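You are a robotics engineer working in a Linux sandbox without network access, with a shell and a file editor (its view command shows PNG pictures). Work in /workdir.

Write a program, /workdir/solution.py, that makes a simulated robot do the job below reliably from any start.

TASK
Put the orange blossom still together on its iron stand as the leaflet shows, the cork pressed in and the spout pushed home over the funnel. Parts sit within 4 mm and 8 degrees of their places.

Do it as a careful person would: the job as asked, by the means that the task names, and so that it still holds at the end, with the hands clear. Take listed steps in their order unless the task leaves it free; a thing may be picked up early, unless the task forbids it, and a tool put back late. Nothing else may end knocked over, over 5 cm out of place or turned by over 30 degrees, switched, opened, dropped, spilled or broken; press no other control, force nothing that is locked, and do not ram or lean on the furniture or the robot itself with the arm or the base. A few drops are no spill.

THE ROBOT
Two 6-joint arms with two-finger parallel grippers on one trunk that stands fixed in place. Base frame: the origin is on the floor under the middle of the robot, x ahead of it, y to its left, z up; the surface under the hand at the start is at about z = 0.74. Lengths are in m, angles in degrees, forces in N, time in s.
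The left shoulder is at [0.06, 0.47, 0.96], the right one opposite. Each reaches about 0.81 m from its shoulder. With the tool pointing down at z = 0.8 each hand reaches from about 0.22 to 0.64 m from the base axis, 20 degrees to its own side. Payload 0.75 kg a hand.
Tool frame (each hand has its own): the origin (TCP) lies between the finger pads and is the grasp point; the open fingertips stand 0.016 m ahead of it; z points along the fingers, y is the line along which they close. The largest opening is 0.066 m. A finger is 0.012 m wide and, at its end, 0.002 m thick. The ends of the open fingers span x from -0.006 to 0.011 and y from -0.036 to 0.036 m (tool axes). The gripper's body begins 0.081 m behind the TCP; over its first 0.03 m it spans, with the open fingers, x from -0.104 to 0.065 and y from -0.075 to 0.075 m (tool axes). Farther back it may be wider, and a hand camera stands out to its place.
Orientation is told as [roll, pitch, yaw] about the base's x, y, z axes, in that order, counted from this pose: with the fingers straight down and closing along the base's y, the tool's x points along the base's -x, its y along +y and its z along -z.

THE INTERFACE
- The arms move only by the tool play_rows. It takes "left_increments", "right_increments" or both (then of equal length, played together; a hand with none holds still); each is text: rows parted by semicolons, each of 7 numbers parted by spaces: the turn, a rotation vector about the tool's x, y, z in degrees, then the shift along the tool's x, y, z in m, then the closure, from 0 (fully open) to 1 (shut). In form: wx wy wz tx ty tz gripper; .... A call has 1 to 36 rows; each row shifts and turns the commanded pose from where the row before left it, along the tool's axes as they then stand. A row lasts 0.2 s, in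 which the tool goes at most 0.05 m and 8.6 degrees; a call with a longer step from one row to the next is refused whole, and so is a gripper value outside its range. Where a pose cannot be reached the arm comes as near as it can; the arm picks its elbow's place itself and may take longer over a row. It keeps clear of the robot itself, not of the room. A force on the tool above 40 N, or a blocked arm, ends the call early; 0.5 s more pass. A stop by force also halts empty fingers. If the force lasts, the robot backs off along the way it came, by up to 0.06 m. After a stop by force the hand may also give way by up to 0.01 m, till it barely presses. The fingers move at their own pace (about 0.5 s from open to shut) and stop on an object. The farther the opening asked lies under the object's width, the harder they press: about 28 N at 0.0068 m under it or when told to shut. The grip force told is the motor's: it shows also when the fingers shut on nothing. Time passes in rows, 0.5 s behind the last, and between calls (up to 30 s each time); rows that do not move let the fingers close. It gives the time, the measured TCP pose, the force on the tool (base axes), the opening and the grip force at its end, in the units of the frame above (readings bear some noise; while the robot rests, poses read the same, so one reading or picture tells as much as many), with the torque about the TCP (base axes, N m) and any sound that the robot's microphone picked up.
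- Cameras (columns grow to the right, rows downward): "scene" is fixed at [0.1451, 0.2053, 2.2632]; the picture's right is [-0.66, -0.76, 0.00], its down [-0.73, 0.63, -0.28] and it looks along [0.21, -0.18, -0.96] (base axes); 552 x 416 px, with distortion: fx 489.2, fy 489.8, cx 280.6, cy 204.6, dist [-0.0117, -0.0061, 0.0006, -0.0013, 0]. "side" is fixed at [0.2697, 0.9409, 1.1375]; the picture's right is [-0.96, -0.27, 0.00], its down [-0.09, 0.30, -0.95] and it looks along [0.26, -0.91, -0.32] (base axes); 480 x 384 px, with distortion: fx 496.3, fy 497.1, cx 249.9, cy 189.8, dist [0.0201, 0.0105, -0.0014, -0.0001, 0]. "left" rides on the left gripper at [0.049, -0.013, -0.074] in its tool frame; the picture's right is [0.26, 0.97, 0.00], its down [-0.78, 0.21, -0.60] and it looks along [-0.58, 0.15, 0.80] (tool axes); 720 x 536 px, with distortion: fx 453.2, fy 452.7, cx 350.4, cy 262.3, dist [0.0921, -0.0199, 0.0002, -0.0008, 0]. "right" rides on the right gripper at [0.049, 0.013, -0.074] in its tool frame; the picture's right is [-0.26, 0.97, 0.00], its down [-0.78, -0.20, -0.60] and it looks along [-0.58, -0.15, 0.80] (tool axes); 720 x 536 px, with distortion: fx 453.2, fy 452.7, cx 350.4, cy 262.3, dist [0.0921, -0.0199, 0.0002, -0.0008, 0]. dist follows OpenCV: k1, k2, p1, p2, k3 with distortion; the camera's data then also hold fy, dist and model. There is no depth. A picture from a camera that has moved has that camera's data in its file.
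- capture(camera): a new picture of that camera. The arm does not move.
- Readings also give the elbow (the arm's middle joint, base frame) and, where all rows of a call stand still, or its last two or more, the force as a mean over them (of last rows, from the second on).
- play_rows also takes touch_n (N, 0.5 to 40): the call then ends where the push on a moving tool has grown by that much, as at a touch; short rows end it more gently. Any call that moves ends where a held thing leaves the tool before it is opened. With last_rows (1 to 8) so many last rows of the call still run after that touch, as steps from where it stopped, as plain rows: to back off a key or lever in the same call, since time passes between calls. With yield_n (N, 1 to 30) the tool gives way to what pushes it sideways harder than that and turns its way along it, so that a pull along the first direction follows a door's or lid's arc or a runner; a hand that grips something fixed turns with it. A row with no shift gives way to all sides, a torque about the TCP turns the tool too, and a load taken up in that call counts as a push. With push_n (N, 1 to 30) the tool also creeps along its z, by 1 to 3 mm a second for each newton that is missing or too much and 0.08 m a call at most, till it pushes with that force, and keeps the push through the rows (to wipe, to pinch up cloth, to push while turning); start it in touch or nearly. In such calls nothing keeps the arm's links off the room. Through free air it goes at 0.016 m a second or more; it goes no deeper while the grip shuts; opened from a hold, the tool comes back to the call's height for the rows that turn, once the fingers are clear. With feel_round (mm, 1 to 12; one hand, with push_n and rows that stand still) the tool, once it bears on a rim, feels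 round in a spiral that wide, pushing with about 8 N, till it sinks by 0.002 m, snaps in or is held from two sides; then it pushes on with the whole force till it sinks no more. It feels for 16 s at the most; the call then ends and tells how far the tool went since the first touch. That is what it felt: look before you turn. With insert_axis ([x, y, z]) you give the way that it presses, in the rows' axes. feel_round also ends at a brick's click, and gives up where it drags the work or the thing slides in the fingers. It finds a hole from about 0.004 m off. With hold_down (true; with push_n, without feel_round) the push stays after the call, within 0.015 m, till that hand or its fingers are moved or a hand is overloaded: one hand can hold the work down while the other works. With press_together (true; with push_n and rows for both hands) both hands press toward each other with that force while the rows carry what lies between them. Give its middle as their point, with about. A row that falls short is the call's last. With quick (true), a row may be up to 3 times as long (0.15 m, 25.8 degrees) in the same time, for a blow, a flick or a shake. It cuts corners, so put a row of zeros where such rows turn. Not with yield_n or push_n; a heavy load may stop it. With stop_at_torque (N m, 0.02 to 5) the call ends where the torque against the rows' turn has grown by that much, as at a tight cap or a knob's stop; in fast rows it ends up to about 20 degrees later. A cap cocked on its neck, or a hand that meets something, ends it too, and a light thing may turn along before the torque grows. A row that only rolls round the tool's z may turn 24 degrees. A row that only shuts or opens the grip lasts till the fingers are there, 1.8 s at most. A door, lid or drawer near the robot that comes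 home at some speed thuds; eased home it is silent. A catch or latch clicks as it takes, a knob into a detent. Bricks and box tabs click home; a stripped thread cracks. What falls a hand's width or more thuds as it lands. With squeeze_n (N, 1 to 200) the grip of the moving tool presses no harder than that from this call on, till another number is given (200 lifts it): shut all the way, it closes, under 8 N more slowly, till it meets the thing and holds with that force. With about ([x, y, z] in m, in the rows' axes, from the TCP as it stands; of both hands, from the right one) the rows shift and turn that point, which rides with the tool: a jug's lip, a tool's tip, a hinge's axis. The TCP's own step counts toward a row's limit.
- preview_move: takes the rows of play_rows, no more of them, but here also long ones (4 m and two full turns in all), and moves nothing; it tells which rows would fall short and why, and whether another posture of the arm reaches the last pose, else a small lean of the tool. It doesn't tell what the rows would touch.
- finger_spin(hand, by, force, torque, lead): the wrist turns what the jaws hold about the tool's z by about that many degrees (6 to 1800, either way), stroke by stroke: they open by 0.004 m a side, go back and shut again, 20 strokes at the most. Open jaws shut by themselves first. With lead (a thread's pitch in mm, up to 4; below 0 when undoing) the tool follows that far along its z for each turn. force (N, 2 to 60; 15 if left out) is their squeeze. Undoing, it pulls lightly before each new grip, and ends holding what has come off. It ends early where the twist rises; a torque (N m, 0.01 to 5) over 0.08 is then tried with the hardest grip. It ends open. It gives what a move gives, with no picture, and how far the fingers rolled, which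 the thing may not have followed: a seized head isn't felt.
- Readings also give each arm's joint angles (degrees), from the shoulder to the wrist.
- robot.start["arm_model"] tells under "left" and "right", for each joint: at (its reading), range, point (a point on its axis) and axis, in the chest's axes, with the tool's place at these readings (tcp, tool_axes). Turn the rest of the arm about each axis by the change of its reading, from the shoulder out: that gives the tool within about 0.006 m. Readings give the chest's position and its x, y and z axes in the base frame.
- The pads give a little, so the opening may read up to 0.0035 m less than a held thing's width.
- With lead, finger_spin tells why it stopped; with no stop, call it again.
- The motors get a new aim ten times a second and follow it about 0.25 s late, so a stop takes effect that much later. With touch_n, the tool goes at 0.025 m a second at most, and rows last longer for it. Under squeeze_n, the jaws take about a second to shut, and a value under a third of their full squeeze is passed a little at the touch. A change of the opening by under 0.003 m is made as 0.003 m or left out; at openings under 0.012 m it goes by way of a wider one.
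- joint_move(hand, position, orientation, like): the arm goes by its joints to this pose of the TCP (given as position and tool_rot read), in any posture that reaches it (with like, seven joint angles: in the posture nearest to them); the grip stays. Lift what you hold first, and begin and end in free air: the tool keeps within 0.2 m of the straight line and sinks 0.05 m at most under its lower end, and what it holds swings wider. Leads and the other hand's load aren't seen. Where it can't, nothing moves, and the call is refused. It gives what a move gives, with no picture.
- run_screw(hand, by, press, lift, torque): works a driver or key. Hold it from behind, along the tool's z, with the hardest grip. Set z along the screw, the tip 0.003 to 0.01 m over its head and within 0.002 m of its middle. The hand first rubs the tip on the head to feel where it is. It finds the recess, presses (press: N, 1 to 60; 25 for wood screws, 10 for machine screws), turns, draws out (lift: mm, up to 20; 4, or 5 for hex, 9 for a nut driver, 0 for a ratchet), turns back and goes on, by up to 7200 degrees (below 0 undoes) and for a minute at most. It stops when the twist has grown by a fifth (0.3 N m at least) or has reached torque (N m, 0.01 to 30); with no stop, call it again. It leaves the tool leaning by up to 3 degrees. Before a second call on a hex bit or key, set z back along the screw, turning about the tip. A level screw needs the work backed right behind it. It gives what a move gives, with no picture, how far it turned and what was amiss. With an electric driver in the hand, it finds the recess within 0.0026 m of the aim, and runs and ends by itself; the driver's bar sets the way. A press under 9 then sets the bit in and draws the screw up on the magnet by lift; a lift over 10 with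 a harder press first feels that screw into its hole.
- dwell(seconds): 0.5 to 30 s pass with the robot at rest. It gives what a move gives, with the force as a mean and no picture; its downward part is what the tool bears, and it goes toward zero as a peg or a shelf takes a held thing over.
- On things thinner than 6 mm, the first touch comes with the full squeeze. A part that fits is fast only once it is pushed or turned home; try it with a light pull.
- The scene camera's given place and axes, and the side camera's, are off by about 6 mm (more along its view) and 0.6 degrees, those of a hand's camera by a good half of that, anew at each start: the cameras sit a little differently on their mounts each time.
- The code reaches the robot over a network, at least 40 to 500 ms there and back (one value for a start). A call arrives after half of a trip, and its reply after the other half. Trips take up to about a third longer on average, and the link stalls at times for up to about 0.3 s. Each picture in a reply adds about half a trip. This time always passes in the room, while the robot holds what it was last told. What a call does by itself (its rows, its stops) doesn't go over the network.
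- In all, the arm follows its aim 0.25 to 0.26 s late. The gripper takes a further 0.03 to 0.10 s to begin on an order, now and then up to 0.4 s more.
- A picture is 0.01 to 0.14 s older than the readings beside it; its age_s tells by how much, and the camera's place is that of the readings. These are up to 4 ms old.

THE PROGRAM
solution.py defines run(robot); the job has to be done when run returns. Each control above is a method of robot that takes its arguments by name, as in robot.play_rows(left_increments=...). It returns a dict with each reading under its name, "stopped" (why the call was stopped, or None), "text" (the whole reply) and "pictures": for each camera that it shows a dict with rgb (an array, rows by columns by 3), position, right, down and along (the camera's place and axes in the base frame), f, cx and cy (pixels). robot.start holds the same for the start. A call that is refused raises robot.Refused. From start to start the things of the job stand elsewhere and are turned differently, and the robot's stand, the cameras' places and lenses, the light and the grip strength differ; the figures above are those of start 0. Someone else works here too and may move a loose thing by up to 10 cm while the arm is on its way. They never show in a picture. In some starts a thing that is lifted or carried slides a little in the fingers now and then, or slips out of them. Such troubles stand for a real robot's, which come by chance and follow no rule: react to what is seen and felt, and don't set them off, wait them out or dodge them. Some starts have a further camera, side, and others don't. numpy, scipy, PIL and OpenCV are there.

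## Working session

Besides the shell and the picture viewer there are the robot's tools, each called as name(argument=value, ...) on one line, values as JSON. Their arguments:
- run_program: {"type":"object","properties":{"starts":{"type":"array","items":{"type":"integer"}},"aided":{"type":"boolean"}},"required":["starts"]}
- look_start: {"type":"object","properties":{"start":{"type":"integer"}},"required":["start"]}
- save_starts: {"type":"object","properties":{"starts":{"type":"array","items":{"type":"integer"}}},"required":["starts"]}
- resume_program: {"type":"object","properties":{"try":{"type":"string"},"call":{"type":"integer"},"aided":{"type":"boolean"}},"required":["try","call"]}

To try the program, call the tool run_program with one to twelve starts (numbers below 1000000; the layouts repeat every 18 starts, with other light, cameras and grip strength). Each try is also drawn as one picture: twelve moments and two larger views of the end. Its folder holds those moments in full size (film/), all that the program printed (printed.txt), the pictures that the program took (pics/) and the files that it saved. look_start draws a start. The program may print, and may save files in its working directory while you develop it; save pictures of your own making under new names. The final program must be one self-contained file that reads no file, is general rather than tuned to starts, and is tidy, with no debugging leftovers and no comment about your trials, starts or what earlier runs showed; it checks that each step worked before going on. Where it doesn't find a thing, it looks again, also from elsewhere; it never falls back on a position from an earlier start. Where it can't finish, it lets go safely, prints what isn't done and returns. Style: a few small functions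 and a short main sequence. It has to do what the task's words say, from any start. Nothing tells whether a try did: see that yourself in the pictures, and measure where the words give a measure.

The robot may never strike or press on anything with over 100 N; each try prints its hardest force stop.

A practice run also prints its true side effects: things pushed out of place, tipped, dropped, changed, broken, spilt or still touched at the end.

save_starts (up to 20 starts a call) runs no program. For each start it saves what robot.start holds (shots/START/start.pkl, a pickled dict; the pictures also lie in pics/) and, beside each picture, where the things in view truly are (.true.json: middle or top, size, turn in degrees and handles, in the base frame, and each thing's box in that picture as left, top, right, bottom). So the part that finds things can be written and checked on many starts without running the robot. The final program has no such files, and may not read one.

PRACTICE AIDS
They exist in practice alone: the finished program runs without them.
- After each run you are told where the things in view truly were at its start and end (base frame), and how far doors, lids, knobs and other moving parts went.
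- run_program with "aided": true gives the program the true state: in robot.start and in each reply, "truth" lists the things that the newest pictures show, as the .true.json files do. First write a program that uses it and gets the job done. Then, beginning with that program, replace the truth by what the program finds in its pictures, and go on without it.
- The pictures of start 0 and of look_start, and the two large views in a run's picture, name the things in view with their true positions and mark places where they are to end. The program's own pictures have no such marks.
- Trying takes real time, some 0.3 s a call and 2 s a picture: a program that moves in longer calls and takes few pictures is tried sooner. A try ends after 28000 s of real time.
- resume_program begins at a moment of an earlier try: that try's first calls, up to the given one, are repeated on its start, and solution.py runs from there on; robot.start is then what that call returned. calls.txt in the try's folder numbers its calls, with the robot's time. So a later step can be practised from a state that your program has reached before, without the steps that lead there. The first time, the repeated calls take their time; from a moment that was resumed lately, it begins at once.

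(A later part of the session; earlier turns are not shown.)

View /workdir/v/a.png

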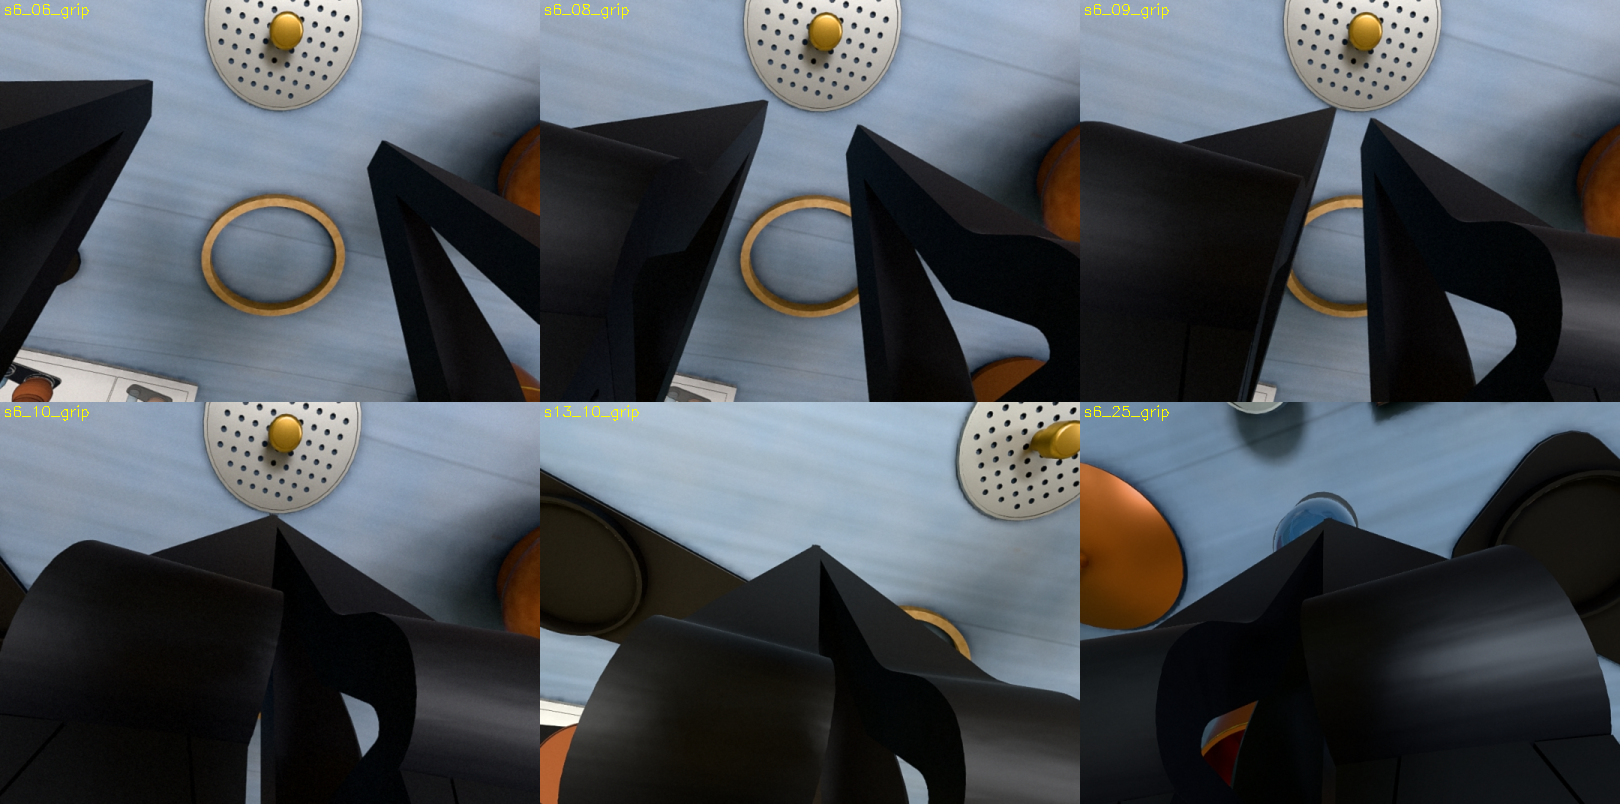

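```bash
cd /workdir && ls -la . src dev && cat src/a_head.py src/b_shape.py
```

```text
.:
total 60
drwxr-xr-x 10 agent agent 4096 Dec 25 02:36 .
drwxr-xr-x 22 root  root  4096 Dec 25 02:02 ..
drwxr-xr-x  2 agent agent 4096 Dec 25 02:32 d
drwxr-xr-x  2 agent agent 4096 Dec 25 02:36 dev
-rw-r--r--  1 agent agent  647 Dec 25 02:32 dump.py
-rw-r--r--  1 agent agent  803 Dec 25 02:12 mont.py
drwxr-xr-x  2 agent agent 4096 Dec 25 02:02 pics
drwxr-xr-x 15 agent agent 4096 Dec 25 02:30 runs
drwxr-xr-x 20 agent agent 4096 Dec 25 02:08 shots
-rw-r--r--  1 agent agent 6163 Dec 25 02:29 solution.py
drwxr-xr-x  2 agent agent 4096 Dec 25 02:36 src
drwxr-xr-x  3 agent agent 4096 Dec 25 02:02 start0
-rw-r--r--  1 agent agent  697 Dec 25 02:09 truth.py
drwxr-xr-x  2 agent agent 4096 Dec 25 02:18 v

dev:
total 36
drwxr-xr-x  2 agent agent 4096 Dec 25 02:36 .
drwxr-xr-x 10 agent agent 4096 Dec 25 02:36 ..
-rw-r--r--  1 agent agent 1426 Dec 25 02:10 base0.py
-rw-r--r--  1 agent agent 1302 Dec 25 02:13 kin0.py
-rw-r--r--  1 agent agent 5519 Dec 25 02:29 lib0.py
-rw-r--r--  1 agent agent 4543 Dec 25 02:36 models0.py
-rw-r--r--  1 agent agent  999 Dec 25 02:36 vis.py

src:
total 28
drwxr-xr-x  2 agent agent 4096 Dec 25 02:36 .
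drwxr-xr-x 10 agent agent 4096 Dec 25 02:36 ..
-rw-r--r--  1 agent agent 2089 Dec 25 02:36 a_head.py
-rw-r--r--  1 agent agent 7015 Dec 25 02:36 b_shape.py
-rw-r--r--  1 agent agent 6581 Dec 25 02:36 d_view.py
"""Puts the orange blossom still together on its iron stand, in the leaflet's order."""
import itertools
from collections import namedtuple

import cv2
import numpy as np
from scipy.spatial.transform import Rotation

TABLE = 0.74
UP = np.array([0.0, 0.0, 1.0])


# ---------------------------------------------------------------- poses (4 x 4 matrices; m, degrees)

def unit(v):
    v = np.asarray(v, float)
    return v / (np.linalg.norm(v, axis=-1, keepdims=True) + 1e-12)


def norm(v):
    return float(np.linalg.norm(v))


def wrap(degrees):
    return (degrees + 180) % 360 - 180


def pose(p=(0, 0, 0), R=None):
    T = np.eye(4)
    T[:3, 3] = p
    if R is not None:
        T[:3, :3] = R
    return T


def turn(axis, degrees):
    """The pose that turns about the x, y or z axis (0, 1, 2)."""
    c, s = np.cos(np.radians(degrees)), np.sin(np.radians(degrees))
    i, j = (axis + 1) % 3, (axis + 2) % 3
    T = np.eye(4)
    T[i, i], T[i, j], T[j, i], T[j, j] = c, -s, s, c
    return T


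def inv(T):
    return pose(-T[:3, :3].T @ T[:3, 3], T[:3, :3].T)


def apply(T, points):
    return np.asarray(points, float) @ T[:3, :3].T + T[:3, 3]


def shifted(T, by):
    return pose(T[:3, 3] + by, T[:3, :3])


def nudged(T, step):
    """T shifted by step[:3] and turned about its own origin by the rotation vector step[3:]."""
    return pose(T[:3, 3] + step[:3], cv2.Rodrigues(np.asarray(step[3:], float))[0] @ T[:3, :3])


def change(A, B):
    """The step that nudges pose A into pose B."""
    return np.r_[B[:3, 3] - A[:3, 3], Rotation.from_matrix(B[:3, :3] @ A[:3, :3].T).as_rotvec()]


def heading(v):
    return float(np.degrees(np.arctan2(v[1], v[0])))


def level(degrees):
    return turn(2, degrees)[:3, 0]


def angle(a, b):
    return float(np.degrees(np.arccos(np.clip(unit(a) @ unit(b), -1, 1))))


def frame(z, x=(1, 0, 0), p=(0, 0, 0)):
    """A pose with the given z axis, its x axis as near to x as can be."""
    z = unit(z)
    y = np.cross(z, x)
    y = unit(y if norm(y) > 1e-6 else np.cross(z, (0, 1, 0)))
    return pose(p, np.c_[np.cross(y, z), y, z])


# ---------------------------------------------------------------- shapes

BACKGROUND, COPPER, BRASS, CORK, WOOD, IRON, TIN, GLASS, HAND = range(9)
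# How each material looks: redness, warmth, darkness.
LOOKS = np.array([[-.05, -.05, 0], [.40, .70, 0], [.13, .75, 0], [.14, .45, 0], [.33, .45, 0],
                  [.02, .05, .8], [0, .03, 0], [-.1, -.12, 0], [0, 0, .8]])
Lathe = namedtuple("Lathe", "profile stuff at")
Prism = namedtuple("Prism", "bottom top stuff")


def lathe(profile, stuff, at=(0, 0, 0), axis=(0, 0, 1)):
    """A turned piece; its profile (radius, height in mm) runs outward, up and back in."""
    return Lathe(np.array(profile, float) / 1000, stuff, frame(axis, p=np.array(at) / 1000))


def band(radius, height, thick):
    ring = [(radius - 1, height - thick / 2), (radius + .3, height - thick / 2), (radius + .3, height + thick / 2),
            (radius - 1, height + thick / 2)]
    return lathe(ring, BRASS)


def pipe(points, radius, stuff):
    """A bent tube through the points (mm)."""
    points = np.array(points, float)
    return [lathe([(radius, -.3), (radius, norm(b - a) + .3)], stuff, a, b - a) for a, b in zip(points, points[1:])]


def prism(outline, low, high, stuff):
    """A convex slab over an anticlockwise outline (mm)."""
    bottom, top = (np.c_[outline, np.full(len(outline), z)] / 1000 for z in (low, high))
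    return Prism(bottom, top, stuff)


class Shape:
    """Turned pieces and convex slabs, which can be hit by rays and tell where their edges show."""

    def __init__(self, *pieces):
        self.lathes = [p for p in pieces if isinstance(p, Lathe)]
        self.prisms = [p for p in pieces if isinstance(p, Prism)]
        self.planes = []
        seams = [s for p in self.lathes for s in self._circles(p)] + [s for p in self.prisms for s in self._ridges(p)]
        self.seams = np.vstack(seams)
        self.middle = (self.seams[:, :3].min(0) + self.seams[:, :3].max(0)) / 2
        self.radius = np.linalg.norm(self.seams[:, :3] - self.middle, axis=1).max() + 0.001

    @staticmethod
    def _seam(points, tangents, before, after, convex):
        """Rows of: point, tangent, the normals on both sides, convex or not, number along the seam."""
        n = len(points)
        return np.c_[points, *(np.broadcast_to(v, (n, 3)) for v in (tangents, before, after)),
                     np.full(n, convex), np.arange(n)]

    def _circles(self, piece):
        steps = unit(np.diff(piece.profile, axis=0))
        for i, (r, z) in enumerate(piece.profile):
            a, b = steps[max(i - 1, 0)], steps[min(i, len(steps) - 1)]
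            if r > 1e-4:
                phi = np.linspace(0, 2 * np.pi, int(2000 * np.pi * r), endpoint=False)
                out = np.c_[np.cos(phi), np.sin(phi), 0 * phi] @ piece.at[:3, :3].T
                axis = piece.at[:3, 2]
                yield self._seam(piece.at[:3, 3] + r * out + z * axis, np.cross(axis, out), a[1] * out - a[0] * axis,
                                 b[1] * out - b[0] * axis, a[0] * b[1] >= a[1] * b[0])

    def _ridges(self, piece):
        bottom, top = piece.bottom, piece.top
        following = np.roll(np.arange(len(top)), -1)
        sides = unit(np.cross(bottom[following] - bottom, top - bottom))
        up = unit(np.cross(top[1] - top[0], top[2] - top[1]))
        normals = np.vstack([sides, up, -up])
        self.planes.append((normals, (normals * np.vstack([bottom, top[0], bottom[0]])).sum(1)))
        for i, j in enumerate(following):
            for a, b, m, n in ((bottom[i], bottom[j], sides[i], -up), (top[i], top[j], sides[i], up),
                               (bottom[j], top[j], sides[i], sides[j])):
                count = max(1, int(1000 * norm(b - a)))
                yield self._seam(a + np.outer((np.arange(count) + .5) / count, b - a), unit(b - a), m, n, True)

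    def edges(self, eye, stride):
        """Outlines and creases as seen from eye, stride mm apart: points, tangents and outward directions."""
        s = self.seams[(self.seams[:, 13] + stride // 2) % stride == 0]
        front = [((eye - s[:, :3]) * s[:, k:k + 3]).sum(1) > 0 for k in (6, 9)]
        crease = (s[:, 6:9] * s[:, 9:12]).sum(1) < 0.6
        s = s[(front[0] != front[1]) & (s[:, 12] > 0) | front[0] & front[1] & crease]
        found = [np.c_[s[:, :6], unit(s[:, 6:9] + s[:, 9:12])]]
        for piece in self.lathes:
            x, y, z = apply(inv(piece.at), eye)
            for a, b in zip(piece.profile, piece.profile[1:]):
                dr, dz = unit(b - a)
                cosine = (dz * a[0] + dr * (z - a[1])) / (dz * np.hypot(x, y) + 1e-12)
                count = round(1000 * norm(b - a) / stride)
                if dz > 0.02 and abs(cosine) < 1 and count:
                    line = a + np.outer((np.arange(count) + .5) / count, b - a)
                    for phi in np.arctan2(y, x) + np.arccos(cosine) * np.array([1, -1]):
                        plane = np.array([piece.at[:3, :2] @ [np.cos(phi), np.sin(phi)], piece.at[:3, 2]])
                        ways = np.r_[[dr, dz] @ plane, [dz, -dr] @ plane]
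                        found.append(np.c_[piece.at[:3, 3] + line @ plane, np.tile(ways, (count, 1))])
        return np.vstack(found)

    def cast(self, eye, rays):
        """How far each unit ray from eye runs till it hits, and the material there."""
        far, stuff = np.full(len(rays), np.inf), np.zeros(len(rays), int)
        offset = self.middle - eye
        near = np.flatnonzero(offset @ offset - np.maximum(rays @ offset, 0) ** 2 < self.radius ** 2)
        if len(near):
            hits = [(self._hit_lathe(p, eye, rays[near]), p.stuff) for p in self.lathes]
            hits += [(self._hit_prism(*planes, eye, rays[near]), p.stuff) for p, planes in zip(self.prisms, self.planes)]
            depths = np.array([h[0] for h in hits])
            far[near] = depths.min(0)
            stuff[near] = np.array([h[1] for h in hits])[depths.argmin(0)]
        return far, stuff

    @staticmethod
    def _hit_lathe(piece, eye, rays):
        o, d = apply(inv(piece.at), eye), (rays @ piece.at[:3, :3]).T[:, :, None]
        (r0, z0), (r1, z1) = piece.profile[:-1].T, piece.profile[1:].T
        z1 = np.where(abs(z1 - z0) < 1e-6, z0 + 1e-6, z1)
        slope = (r1 - r0) / (z1 - z0)
        r, dr = r0 + slope * (o[2] - z0), slope * d[2]
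        a, b, c = d[0] ** 2 + d[1] ** 2 - dr ** 2, o[0] * d[0] + o[1] * d[1] - r * dr, o[0] ** 2 + o[1] ** 2 - r ** 2
        with np.errstate(all="ignore"):
            t = (-b + np.sqrt(b * b - a * c) * np.array([-1, 1])[:, None, None]) / a
            share = (o[2] + t * d[2] - z0) / (z1 - z0)
            return np.where((t > 0.005) & (share >= 0) & (share <= 1), t, np.inf).min((0, 2))

    @staticmethod
    def _hit_prism(normals, offsets, eye, rays):
        rate = rays @ normals.T + 1e-12
        t = (offsets - normals @ eye) / rate
        enter, leave = np.where(rate < 0, t, 0).max(1), np.where(rate > 0, t, np.inf).min(1)
        return np.where(enter < leave, enter, np.inf)
```

```bash
cd /workdir && cat src/d_view.py dev/models0.py dev/vis.py
```

```text
# ---------------------------------------------------------------- fitting shapes to pictures

class Body:
    """A shape at a pose."""

    def __init__(self, shape, at):
        self.shape, self.at = shape, at

    def cast(self, eye, rays):
        return self.shape.cast(apply(inv(self.at), eye), rays @ self.at[:3, :3])


def tones(rgb):
    """Redness, warmth and darkness of colours."""
    r, g, b = np.moveaxis(rgb, -1, 0)
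    y = (r + g) / 2
    return np.stack([(r - g) / (r + g + 20), (y - b) / (y + b + 20), -np.log((r + g + b) / 3 + 12) / 2], -1)


class View:
    """A picture without distortion and the pose of the camera that took it."""

    def __init__(self, picture):
        self.K = np.array([[picture["f"], 0, picture["cx"]], [0, picture.get("fy", picture["f"]), picture["cy"]], [0, 0, 1]])
        self.size = np.array(picture["rgb"].shape[1::-1])
        maps = cv2.initUndistortRectifyMap(self.K, np.array(picture.get("dist", np.zeros(5)), float), None, self.K,
                                           tuple(self.size), cv2.CV_32FC1)
        rgb = cv2.remap(np.float32(picture["rgb"]), *maps, cv2.INTER_CUBIC, borderMode=cv2.BORDER_REPLICATE)
        self.rgb = np.maximum(cv2.GaussianBlur(rgb, (0, 0), 0.6), 0)
        self.at = frame(picture["along"], picture["right"], picture["position"])

    def project(self, points):
        p = apply(inv(self.at), points) @ self.K.T
        return p[..., :2] / np.maximum(p[..., 2:], 1e-3)

    def rays(self, pixels):
        return unit(np.c_[pixels, np.ones(len(pixels))] @ np.linalg.inv(self.K).T) @ self.at[:3, :3].T

    def inside(self, pixels, margin=8):
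        return ((pixels > margin) & (pixels < self.size - 1 - margin)).all(-1)

    def colours(self, pixels):
        pixels = np.float32(pixels)
        return cv2.remap(self.rgb, pixels[..., 0], pixels[..., 1], cv2.INTER_LINEAR, borderMode=cv2.BORDER_REPLICATE)

    def cast(self, bodies, pixels):
        """Distance and material of the nearest of the bodies at each pixel."""
        hits = [b.cast(self.at[:3, 3], self.rays(pixels)) for b in bodies]
        far = np.array([h[0] for h in hits])
        stuff = np.array([h[1] for h in hits])[far.argmin(0), np.arange(len(pixels))]
        return far.min(0), np.where(np.isfinite(far.min(0)), stuff, BACKGROUND)


class Edges:
    """Points on the edges of some bodies that a view should show, with the step of tones due at each."""

    def __init__(self, view, bodies, others=(), apart=4):
        self.view, self.bodies = view, bodies
        eye = view.at[:3, 3]
        found = [b.shape.edges(apply(inv(b.at), eye), max(1, round(1000 * apart * norm(apply(b.at, b.shape.middle) - eye)
                                                                   / view.K[0, 0]))) for b in bodies]
        self.owner = np.repeat(np.arange(len(bodies)), [len(f) for f in found])
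        self.local = np.vstack(found)
        self.keep(view.inside(view.project(self.points())))
        proud = self.points() + 0.0003 * self.turned(6)
        everything = [*bodies, *others]
        self.keep(view.cast(everything, view.project(proud))[0] > np.linalg.norm(proud - eye, axis=1) - 0.0005)
        pixels, normals = self.pixels()
        before, after = (view.cast(everything, pixels + d * normals)[1] for d in (-1.0, 1.0))
        self.due = LOOKS[after] - LOOKS[before]
        self.keep((before != BACKGROUND) | (after != BACKGROUND))

    def keep(self, chosen):
        for name in ("owner", "local", "due"):
            if hasattr(self, name):
                setattr(self, name, getattr(self, name)[chosen])

    def turned(self, column):
        axes = np.array([b.at[:3, :3] for b in self.bodies])[self.owner]
        return np.einsum("nij,nj->ni", axes, self.local[:, column:column + 3])

    def points(self):
        return self.turned(0) + np.array([b.at[:3, 3] for b in self.bodies])[self.owner]

    def pixels(self):
        """Where the points fall in the picture, and the edges' normals there."""
        points = self.points()
        pixels = self.view.project(points)
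        along = unit(self.view.project(points + 1e-4 * self.turned(3)) - pixels)
        return pixels, np.c_[along[:, 1], -along[:, 0]]

    def search(self, reach):
        """For each point, the steps of colour within reach pixels across its edge: where, and how fitting."""
        pixels, normals = self.pixels()
        steps = np.arange(-reach - 2, reach + 3)
        lines = pixels[:, None] + steps[:, None] * normals[:, None]
        along = np.c_[-normals[:, 1], normals[:, 0]][:, None]
        rgb = sum(self.view.colours(lines + d * along) for d in (-1.5, 0, 1.5)) / 3
        slope = np.linalg.norm(rgb[:, 2:] - rgb[:, :-2], axis=2)
        a, b, c = slope[:, :-2], slope[:, 1:-1], slope[:, 2:]
        offset = steps[2:-2] + np.clip((a - c) / (2 * (a - 2 * b + c) - 1e-6), -.5, .5)
        tone = tones(rgb)
        merit = self.merit(tone[:, 4:] - tone[:, :-4]) * (b >= a) * (b > c) * b / (b + 3)
        return pixels[:, None] + offset[..., None] * normals[:, None], merit

    def merit(self, step):
        """How well steps of tones (points x trials x 3) match those that are due, from 0 to 1."""
        size = np.linalg.norm(self.due, axis=1)[:, None]
        matched = np.einsum("nkc,nc->nk", step, unit(self.due)) / (0.45 * size + 1e-6)
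        contrast = np.linalg.norm(step, axis=2)
        return np.where(size > 0.2, np.clip(matched, 0, 1), 0.8 * contrast ** 2 / (contrast ** 2 + 0.05 ** 2))

    def slopes(self):
        """How each point moves across its edge (pixels) as the camera, then each body, is nudged."""
        view, points = self.view, self.points()
        normals = self.pixels()[1]
        x, y, z = apply(inv(view.at), points).T
        n = normals * np.diag(view.K)[:2]
        push = (np.c_[n, -(n[:, 0] * x + n[:, 1] * y) / z] / z[:, None]) @ view.at[:3, :3].T
        J = np.zeros((len(points), 1 + len(self.bodies), 6))
        J[:, 0] = -np.c_[push, np.cross(points - view.at[:3, 3], push)]
        J[np.arange(len(points)), 1 + self.owner] = np.c_[push, np.cross(self.turned(0), push)]
        return J.reshape(len(points), -1)

    def pulls(self, places, merit, width):
        """Each point's distance (pixels) to the steps found near it, and the trust in that."""
        pixels, normals = self.pixels()
        gaps = np.einsum("nkc,nc->nk", places - pixels[:, None], normals)
        weights = merit ** 2 * np.exp(-0.5 * (gaps / width) ** 2)
        total = weights.sum(1)
        return (weights * gaps).sum(1) / (total + 1e-9), total / (total + 0.1)

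def rounded(corners, radius, n=4):
    pts=[]; c=np.array(corners,float)
    for i in range(len(c)):
        a=heading(c[i]-c[i-1])-90; b=heading(c[(i+1)%len(c)]-c[i])-90; b=a+(b-a)%360
        pts+=[c[i]+radius*level(t)[:2] for t in np.linspace(a,b,n+1)]
    return np.array(pts)
PAR=dict(
 stand=dict(xb=-60,xs=90,Rb=52,rb=47.5,Rs=33,rs=28.5,h=5,H=17,x0=-130,x1=130,w0=43,w1=22,cr=20),
 boiler=dict(rf=46,zf=15,r1=58,z1=26,r2=67,z2=40,r3=70.5,z3=54,r4=67.5,z4=68,r5=60,z5=82,rn=56.5,zn=91,ri=53,H=100,zb=98.5),
 pan=dict(r0=47,r1=51,z1=5,z2=12,r3=63,z3=20,z4=58,R=73,z5=64,H=73,rl=70,zl=69,ri=59.5,zi=20,rh=44,zb=47),
 sieve=dict(R=55.5,h=3,rs=5.5,zs=17,rk=10,H=31),
 ring=dict(R=68,r=59.5,H=10),
 cooler=dict(r0=54,r1=58,z1=5,z2=12,R=69,z3=17,z4=21,rw=66.5,ri=63,H=105,zb=45,zt=103.5,sz=28,sr=5,sl=106,cx=85,cz=52,cH=85,cR=11,cr=7.5,cl=70,pr=5,br=10,bl=72),
 lid=dict(r0=61,z1=6,R=68,z2=9,r3=45,z3=19,r4=20,z4=25,rs=5.5,z5=27,zs=37,rk=10,H=50),
 bottle=dict(R=27,z1=66,r2=22,z2=78,rn=11.5,z3=87,H=104,ri=8),
 funnel=dict(r0=5,r1=6.5,z1=5,z2=17,R=25.5,z3=38,H=46,ri=24),
 cork=dict(r0=5.5,r1=7,z1=5,z2=12,R=11,H=27),
 spout=dict(R=8.5,ri=5.5,L=38,L2=43,r=5,xe=81,br=10,ze=-28),
 sblock=dict(w=22,H=18,r=7.5), fblock=dict(w=25,H=22,r=7.5))
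def build(name,p):
    g=type('P',(),p)
    if name=='stand':
        seat=lambda R,r,x: lathe([(R,g.h),(R,g.H),(r,g.H),(r,g.h)],IRON,(x,0,0))
        return Shape(prism(rounded([(g.x0+g.cr,-g.w0),(g.x1-g.cr,-g.w1),(g.x1-g.cr,g.w1),(g.x0+g.cr,g.w0)],g.cr),0,g.h,IRON),seat(g.Rb,g.rb,g.xb),seat(g.Rs,g.rs,g.xs))
    if name=='boiler': return Shape(lathe([(0,0),(g.rf,0),(g.rf,g.zf),(g.r1,g.z1),(g.r2,g.z2),(g.r3,g.z3),(g.r4,g.z4),(g.r5,g.z5),(g.rn,g.zn),(g.rn,g.H),(g.ri,g.H),(g.ri,g.zn)],COPPER),band(g.rn,g.zb,1.5))
    if name=='pan': return Shape(lathe([(g.rh,0),(g.r0,0),(g.r1,g.z1),(g.r1,g.z2),(g.r3,g.z3),(g.r3,g.z4),(g.R,g.z5),(g.R,g.H),(g.rl,g.H),(g.rl,g.zl),(g.ri,g.zl),(g.ri,g.zi),(g.rh,g.zi-4),(g.rh,0)],COPPER),band(g.r3,g.zb,2.5))
    knob=lambda z0: lathe([(g.rs,z0),(g.rs,g.zs),(g.rk,g.zs),(g.rk,g.H-1.5),(g.rk-1.5,g.H),(0,g.H)],BRASS)
    if name=='sieve': return Shape(lathe([(0,0),(g.R,0),(g.R,g.h),(0,g.h)],TIN),knob(g.h))
    if name=='ring': return Shape(lathe([(g.r,0),(g.R,0),(g.R,g.H),(g.r,g.H),(g.r,0),(g.r+1,0)],CORK))
    if name=='cooler': return Shape(lathe([(0,0),(g.r0,0),(g.r1,g.z1),(g.r1,g.z2),(g.R,g.z2),(g.R,g.z3),(g.rw,g.z4),(g.rw,g.H),(g.ri,g.H),(g.ri,30),(0,30)],COPPER),band(g.rw,g.zb,2),band(g.rw,g.zt,1.5),
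        lathe([(g.br,64),(g.br,g.bl),(g.sr,g.bl),(g.sr,g.sl-2),(g.sr-1,g.sl),(0,g.sl)],BRASS,(0,0,g.sz),(1,0,0)),
        *pipe([(-65,0,g.cz),(-g.cx+6,0,g.cz),(-g.cx+1.8,0,g.cz+1.8),(-g.cx,0,g.cz+6),(-g.cx,0,g.cl-4)],g.pr,BRASS),
        lathe([(g.pr,g.cl-5),(g.cR,g.cl),(g.cR,g.cH),(g.cr,g.cH),(g.cr,g.cl),(0,g.cl)],BRASS,(-g.cx,0,0)))
    if name=='lid': return Shape(lathe([(0,0),(g.r0,0),(g.r0,g.z1),(g.R,g.z1),(g.R,g.z2),(g.r3,g.z3),(g.r4,g.z4),(0,g.z5)],COPPER),knob(g.z5-1))
    if name=='bottle': return Shape(lathe([(0,0),(g.R,0),(g.R,g.z1),(g.r2,g.z2),(g.rn,g.z3),(g.rn,g.H),(g.ri,g.H),(g.ri,g.z3)],GLASS))
    if name=='funnel': return Shape(lathe([(0,0),(g.r0,0),(g.r1,g.z1),(g.r1,g.z2),(g.R,g.z3),(g.R,g.H),(g.ri,g.H),(g.ri,g.z3),(4,g.z2),(0,g.z2)],TIN))
    if name=='cork': return Shape(lathe([(0,0),(g.r0,0),(g.r1,g.z1),(g.r1,g.z2),(g.R,g.z2),(g.R,g.H),(0,g.H)],CORK))
    if name=='spout':
        arc=[(g.xe-g.br+g.br*np.sin(t),0,-g.br+g.br*np.cos(t)) for t in np.linspace(0,np.pi/2,5)]
        return Shape(lathe([(0,30),(g.ri,30),(g.ri,0),(g.R,0),(g.R,g.L),(g.r,g.L2)],BRASS,axis=(1,0,0)),*pipe([(g.L2,0,0),*arc],g.r,COPPER),
            lathe([(g.r,g.br),(g.r,-g.ze),(0,-g.ze)],COPPER,(g.xe,0,0),(0,0,-1)))
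    if 'block' in name: return Shape(prism([(-g.w,-g.w),(g.w,-g.w),(g.w,g.w),(-g.w,g.w)],0,g.H,WOOD),lathe([(g.r+.1,g.H),(g.r+.1,g.H+.1),(g.r,g.H+.1),(g.r,g.H)],WOOD))
NAMES={'iron stand':'stand','copper boiler':'boiler','blossom pan':'pan','sieve disc':'sieve','cork ring':'ring','copper cooler':'cooler','copper lid':'lid','blossom water bottle':'bottle','tin funnel':'funnel','spout pipe':'spout','cork stopper':'cork','stopper block':'sblock','funnel block':'fblock'}
def true_pose(name,t):
    c=np.array(t['centre']); Y=turn(2,t['yaw'])
    if name=='spout': return pose(c)@Y@turn(0,90)@pose((-0.043,0,0.010))
    if name=='cork': return pose((c[0],c[1],0.767))@turn(0,180)
    if name=='funnel' and t['tilt']>30: return None
    return pose((c[0],c[1],t['foot_top_z'][0]))@Y@pose((-0.005 if name=='cooler' else 0,0,0))
import pickle,json,glob,time
for f in ('src/a_head.py','src/b_shape.py','src/d_view.py','dev/models0.py'): exec(open('/workdir/'+f).read())
def draw(view,edges=None,trust=None,scale=1,rot=True,base=None):
    im=np.clip(255*(view.rgb/255)**0.7,0,255).astype(np.uint8)[:,:,::-1].copy()
    if scale!=1: im=cv2.resize(im,None,fx=scale,fy=scale,interpolation=cv2.INTER_CUBIC)
    if edges is not None:
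        px=edges.pixels()[0]
        for i,p in enumerate(px):
            c=(0,255,0) if trust is None or trust[i]>0.4 else (255,0,255)
            cv2.circle(im,tuple(np.round(((p+.5)*scale-.5)*16).astype(int)),10,c,-1,cv2.LINE_AA,4)
    return im[::-1,::-1].copy() if rot else im
def sheet(fn,ims,cols):
    H=max(i.shape[0] for i in ims); W=max(i.shape[1] for i in ims)
    ims=[cv2.copyMakeBorder(i,0,H-i.shape[0],0,W-i.shape[1],0) for i in ims]
    while len(ims)%cols: ims.append(np.zeros_like(ims[0]))
    cv2.imwrite(fn,np.vstack([np.hstack(ims[r:r+cols]) for r in range(0,len(ims),cols)]))
```

```bash
cd /workdir && cat dev/base0.py dev/kin0.py dev/lib0.py truth.py mont.py dump.py
```

```text
import numpy as np, cv2, time, pickle
from scipy.spatial.transform import Rotation as Rot
R0=np.diag([-1.,1,-1])
def rpy(r,p,y): return Rot.from_euler('xyz',[r,p,y],degrees=True).as_matrix()@R0
def to_rpy(R): return Rot.from_matrix(R@R0).as_euler('xyz',degrees=True)
class Arm:
    def __init__(s,robot,name):
        s.r=robot; s.n=name; s.read(robot.start); s.cp=s.p.copy(); s.cR=s.R.copy(); s.g=0
    def read(s,d):
        s.d=d; s.p=np.array(d[s.n+'_position']); s.R=rpy(*d[s.n+'_tool_rot']); s.f=np.array(d[s.n+'_contact_force'])
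    def rows(s,p,R,step=0.04,ang=8,g=None):
        if g is not None: s.g=g
        rv=Rot.from_matrix(s.cR.T@R).as_rotvec()
        n=int(max(1,np.ceil(np.linalg.norm(p-s.cp)/step),np.ceil(np.degrees(np.linalg.norm(rv))/ang)))
        dR=Rot.from_rotvec(rv/n).as_matrix(); Rc=s.cR.copy(); out=[]
        for i in range(n):
            t=Rc.T@((p-s.cp)/n)
            out.append(' '.join('%.6f'%v for v in [*np.degrees(rv/n),*t,s.g])); Rc=Rc@dR
        return out
    def go(s,p,R,g=None,step=0.04,ang=8,**k):
        p=np.array(p,float)
        rows=s.rows(p,R,step,ang,g)
        for i in range(0,len(rows),36):
            d=s.r.play_rows(**{s.n+'_increments':'; '.join(rows[i:i+36])},**k)
        s.cp=p;s.cR=R; s.read(d)
        print(s.n,'cmd',p.round(4),to_rpy(R).round(1),'got',s.p,d[s.n+'_tool_rot'],'F',s.f,'stop',d['stopped'],'t',d['clock'],list(d['pictures']))
        return d
import numpy as np
from scipy.spatial.transform import Rotation as Rot
UP=np.hypot(0.3,0.06); FORE=0.3; HAND=0.1998; BEND=np.arctan2(0.06,0.3)
def rz(a): c,s=np.cos(a),np.sin(a); return np.array([[c,-s,0],[s,c,0],[0,0,1.]])
def ry(a): c,s=np.cos(a),np.sin(a); return np.array([[c,0,s],[0,1,0],[-s,0,c]])
def rx(a): c,s=np.cos(a),np.sin(a); return np.array([[1,0,0],[0,c,-s],[0,s,c]])
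def shoulder(side): return np.array([0.06,0.47*side,0.96])
def fk(side,q):
    """side +1 left, -1 right; q 6 joints in deg"""
    q=np.radians(q); m=-side
    R=rz(m*q[0]); p=shoulder(side)+R@ry(q[1]+BEND)@[0,0,UP]
    R=R@ry(q[1]+q[2]); w=p+R@[0,0,FORE]
    R=R@rz(m*q[3])@ry(q[4])@rz(m*q[5])
    return w+R@[0,0,HAND],R
def ik(side,p,R,flip=False):
    m=-side; w=p-R[:,2]*HAND-shoulder(side)
    a=np.arctan2(w[1],w[0]); r=np.hypot(w[0],w[1]); d=np.linalg.norm(w)
    if d>UP+FORE: return None,d
    inner=np.arccos((UP**2+d*d-FORE**2)/(2*UP*d)); el=np.pi-np.arccos((UP**2+FORE**2-d*d)/(2*UP*FORE))
    up=np.arctan2(r,w[2])-inner
    q2=up-BEND; q3=el+BEND
    M=(rz(a)@ry(q2+q3)).T@R
    q5=np.arccos(np.clip(M[2,2],-1,1)); q4=np.arctan2(M[1,2],M[0,2]); q6=np.arctan2(M[2,1],-M[2,0])
    if flip:
        q5=-q5; q4=q4-np.sign(q4)*np.pi; q6=q6-np.sign(q6)*np.pi
    return np.degrees([m*a,q2,q3,m*q4,q5,m*q6]),d
import numpy as np, cv2, time, pickle
from scipy.spatial.transform import Rotation as Rot
R0=np.diag([-1.,1,-1])
def rpy(r,p,y): return Rot.from_euler('xyz',[r,p,y],degrees=True).as_matrix()@R0
def to_rpy(R): return Rot.from_matrix(R@R0).as_euler('xyz',degrees=True)
class Arm:
    def __init__(s,robot,name):
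        s.r=robot; s.n=name; s.read(robot.start); s.cp=s.p.copy(); s.cR=s.R.copy(); s.g=0
    def read(s,d):
        s.d=d; s.p=np.array(d[s.n+'_position']); s.R=rpy(*d[s.n+'_tool_rot']); s.f=np.array(d[s.n+'_contact_force'])
    def rows(s,p,R,step=0.04,ang=8,g=None):
        if g is not None: s.g=g
        rv=Rot.from_matrix(s.cR.T@R).as_rotvec()
        n=int(max(1,np.ceil(np.linalg.norm(p-s.cp)/step),np.ceil(np.degrees(np.linalg.norm(rv))/ang)))
        dR=Rot.from_rotvec(rv/n).as_matrix(); Rc=s.cR.copy(); out=[]
        for i in range(n):
            t=Rc.T@((p-s.cp)/n)
            out.append(' '.join('%.6f'%v for v in [*np.degrees(rv/n),*t,s.g])); Rc=Rc@dR
        return out
    def go(s,p,R,g=None,step=0.04,ang=8,**k):
        p=np.array(p,float)
        rows=s.rows(p,R,step,ang,g)
        for i in range(0,len(rows),36):
            d=s.r.play_rows(**{s.n+'_increments':'; '.join(rows[i:i+36])},**k)
        s.cp=p;s.cR=R; s.read(d)
        if 0: print(s.n,'cmd',p.round(4),to_rpy(R).round(1),'got',s.p,d[s.n+'_tool_rot'],'F',s.f,'stop',d['stopped'],'t',d['clock'],list(d['pictures']))
        return d
import numpy as np
from scipy.spatial.transform import Rotation as Rot
UP=np.hypot(0.3,0.06); FORE=0.3; HAND=0.1998; BEND=np.arctan2(0.06,0.3)
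def rz(a): c,s=np.cos(a),np.sin(a); return np.array([[c,-s,0],[s,c,0],[0,0,1.]])
def ry(a): c,s=np.cos(a),np.sin(a); return np.array([[c,0,s],[0,1,0],[-s,0,c]])
def rx(a): c,s=np.cos(a),np.sin(a); return np.array([[1,0,0],[0,c,-s],[0,s,c]])
def shoulder(side): return np.array([0.06,0.47*side,0.96])
def fk(side,q):
    """side +1 left, -1 right; q 6 joints in deg"""
    q=np.radians(q); m=-side
    R=rz(m*q[0]); p=shoulder(side)+R@ry(q[1]+BEND)@[0,0,UP]
    R=R@ry(q[1]+q[2]); w=p+R@[0,0,FORE]
    R=R@rz(m*q[3])@ry(q[4])@rz(m*q[5])
    return w+R@[0,0,HAND],R
def ik(side,p,R,flip=False):
    m=-side; w=p-R[:,2]*HAND-shoulder(side)
    a=np.arctan2(w[1],w[0]); r=np.hypot(w[0],w[1]); d=np.linalg.norm(w)
    if d>UP+FORE: return None,d
    inner=np.arccos((UP**2+d*d-FORE**2)/(2*UP*d)); el=np.pi-np.arccos((UP**2+FORE**2-d*d)/(2*UP*FORE))
    up=np.arctan2(r,w[2])-inner
    q2=up-BEND; q3=el+BEND
    M=(rz(a)@ry(q2+q3)).T@R
    q5=np.arccos(np.clip(M[2,2],-1,1)); q4=np.arctan2(M[1,2],M[0,2]); q6=np.arctan2(M[2,1],-M[2,0])
    if flip:
        q5=-q5; q4=q4-np.sign(q4)*np.pi; q6=q6-np.sign(q6)*np.pi
    return np.degrees([m*a,q2,q3,m*q4,q5,m*q6]),d
def ori(az,tilt,spin=0): return rz(np.radians(az))@ry(np.radians(180-tilt))@rz(np.radians(spin))
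def az_of(side,p): s=shoulder(side); return np.degrees(np.arctan2(p[1]-s[1],p[0]-s[0]))
def cam_in_tool(robot,n):
    d=robot.start; c=d['pictures'][n]; R=rpy(*d[n+'_tool_rot']); p=np.array(d[n+'_position'])
    return R.T@(c['position']-p), R.T@np.array([c['right'],c['down'],c['along']]).T
def look_pose(robot,n,target,dist,R,uv=(350,200)):
    t,C=cam_in_tool(robot,n)
    ray=np.array([(uv[0]-350.4)/453.2,(uv[1]-262.3)/452.7,1]); ray/=np.linalg.norm(ray)
    return np.array(target)-R@(t+C@ray*dist)
def things(d):
    return {t['name']:t for t in d['truth']}
def survey(robot,plan):
    A={'left':Arm(robot,'left'),'right':Arm(robot,'right')}
    A['right'].go([0.25,-0.5,1.08],rpy(0,0,0)); A['left'].go([0.25,0.5,1.08],rpy(0,0,0))
    c=robot.capture(camera='scene'); T={k.split()[-1] if 'block' not in k else k[0]+'block':np.array(v['centre']) for k,v in things(c).items()}
    log=[('scene','all',None,c)]
    def shot(n,name,dist,daz,tilt,spin=0,uv=(350,200)):
        side=1 if n=='left' else -1; a=A[n]
        if name not in T: return
        R=ori(az_of(side,T[name])+daz,tilt,spin); p=look_pose(robot,n,T[name],dist,R,uv)
        q,dd=ik(side,p,R)
        if q is None or dd>0.6 or q[1]>69 or q[4]>124 or q[4]<14: return
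        cam=p+R@[0.05,0,-0.08]
        for k,v in T.items():
            rad={'boiler':.075,'pan':.075,'cooler':.1,'bottle':.03,'lid':.07,'funnel':.03}.get(k,0); top=2*v[2]-0.74
            if np.linalg.norm(p[:2]-v[:2])<rad+0.05 and p[2]<top+0.03 or np.linalg.norm(cam[:2]-v[:2])<rad+0.08 and cam[2]<top+0.035: return
        if p[2]<0.775 or cam[2]<0.785: return
        if np.linalg.norm(p[:2]-a.cp[:2])>0.01:
            a.go([*a.cp[:2],max(a.cp[2],0.93)],a.cR); a.go([*p[:2],max(p[2],0.93)],R)
        d=a.go(p,R); c=robot.capture(camera=n); log.append((n,name,d,c))
        if any('out of reach' in k for k in d): print('SHORT'); a.cp=a.p.copy(); a.cR=a.R.copy()
        return True
    last=None
    for s in plan:
        if last and s[0]!=last:
            a=A[last]; a.go([*a.cp[:2],max(a.cp[2],0.95)],a.cR); a.go([0.25,0.5 if last=='left' else -0.5,1.08],rpy(0,0,0))
        last=s[0]
        if s[1]=='grip':
            a=A[s[0]]; a.go([*a.cp[:2],max(a.cp[2],0.95)],a.cR); a.go([0.45,0.2 if s[0]=='left' else -0.2,0.93],rpy(0,10,0))
            for g in (0,0.3,0.6,0.85,1):
                a.go(a.cp,a.cR,g=g); d=a.go(a.cp,a.cR); log.append((s[0],'grip',d,robot.capture(camera=s[0])))
            a.go(a.cp,a.cR,g=0); continue
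        ok=False
        for f in (1,1.15,1.3,1.5):
            for dz in (0,15,-15,30,-30,45,-45,60,-60):
                ok=ok or shot(s[0],s[1],s[2]*f,s[3]+dz,*s[4:])
    pickle.dump(log,open('log.pkl','wb'))
import json,glob
def truth(i):
    T={}
    for f in sorted(glob.glob(f'shots/{i}/pics/*.true.json')):
        for t in json.load(open(f))['things']:
            T.setdefault(t['name'],t)
    return T
if __name__=='__main__':
    A=[truth(i) for i in range(18)]
    names=[]
    for a in A:
        for n in a:
            if n not in names: names.append(n)
    for n in names:
        print(n)
        for i,a in enumerate(A):
            if n in a:
                t=a[n]; print('  ',i,t['centre'],t['size'],t['yaw'],t['tilt'],t['foot_top_z'],{k:v for k,v in t.items() if k not in('name','centre','size','yaw','tilt','foot_top_z','box','handles')}, t.get('handles','') if 'cooler' in n else '')
import sys,cv2,numpy as np
# usage: mont.py out cols [rot] files...
out=sys.argv[1]; cols=int(sys.argv[2]); fs=sys.argv[3:]; rot=False; sc=1
while fs[0] in('rot',) or fs[0].startswith('x'):
    if fs[0]=='rot': rot=True
    else: sc=float(fs[0][1:])
    fs=fs[1:]
ims=[cv2.imread(f) for f in fs]
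H=max(i.shape[0] for i in ims); W=max(i.shape[1] for i in ims)
o=[]
for f,i in zip(fs,ims):
    if rot: i=i[::-1,::-1].copy()
    c=np.zeros((H,W,3),np.uint8); c[:i.shape[0],:i.shape[1]]=i
    if sc!=1: c=cv2.resize(c,None,fx=sc,fy=sc,interpolation=cv2.INTER_AREA if sc<1 else cv2.INTER_CUBIC)
    cv2.putText(c,f.split('/')[-1][:-4],(3,14),0,0.5,(0,255,255),1); o.append(c)
while len(o)%cols: o.append(np.zeros_like(o[0]))
cv2.imwrite(out,np.vstack([np.hstack(o[r:r+cols]) for r in range(0,len(o),cols)]))
import pickle,cv2,glob,os
os.makedirs('d',exist_ok=True)
DB={}
for r in ['005_start8','008_start5','008_start9','008_start10','008_start14','009_start6','009_start13']:
    log=pickle.load(open(f'runs/{r}/log.pkl','rb')); st=int(r.split('start')[1])
    for i,(n,name,d,c) in enumerate(log):
        key=f's{st}_{i:02d}_{name}'
        cv2.imwrite(f'd/{key}.png',c['pictures'][n]['rgb'][:,:,::-1])
        DB[key]=dict(start=st,cam=n,pic=c['pictures'][n],truth=c['truth'],read=None if d is None else {k:v for k,v in d.items() if k not in('truth','pictures')})
pickle.dump(DB,open('d/db.pkl','wb')); print([k for k in DB if k[:3] in('s6_','s13')])
```

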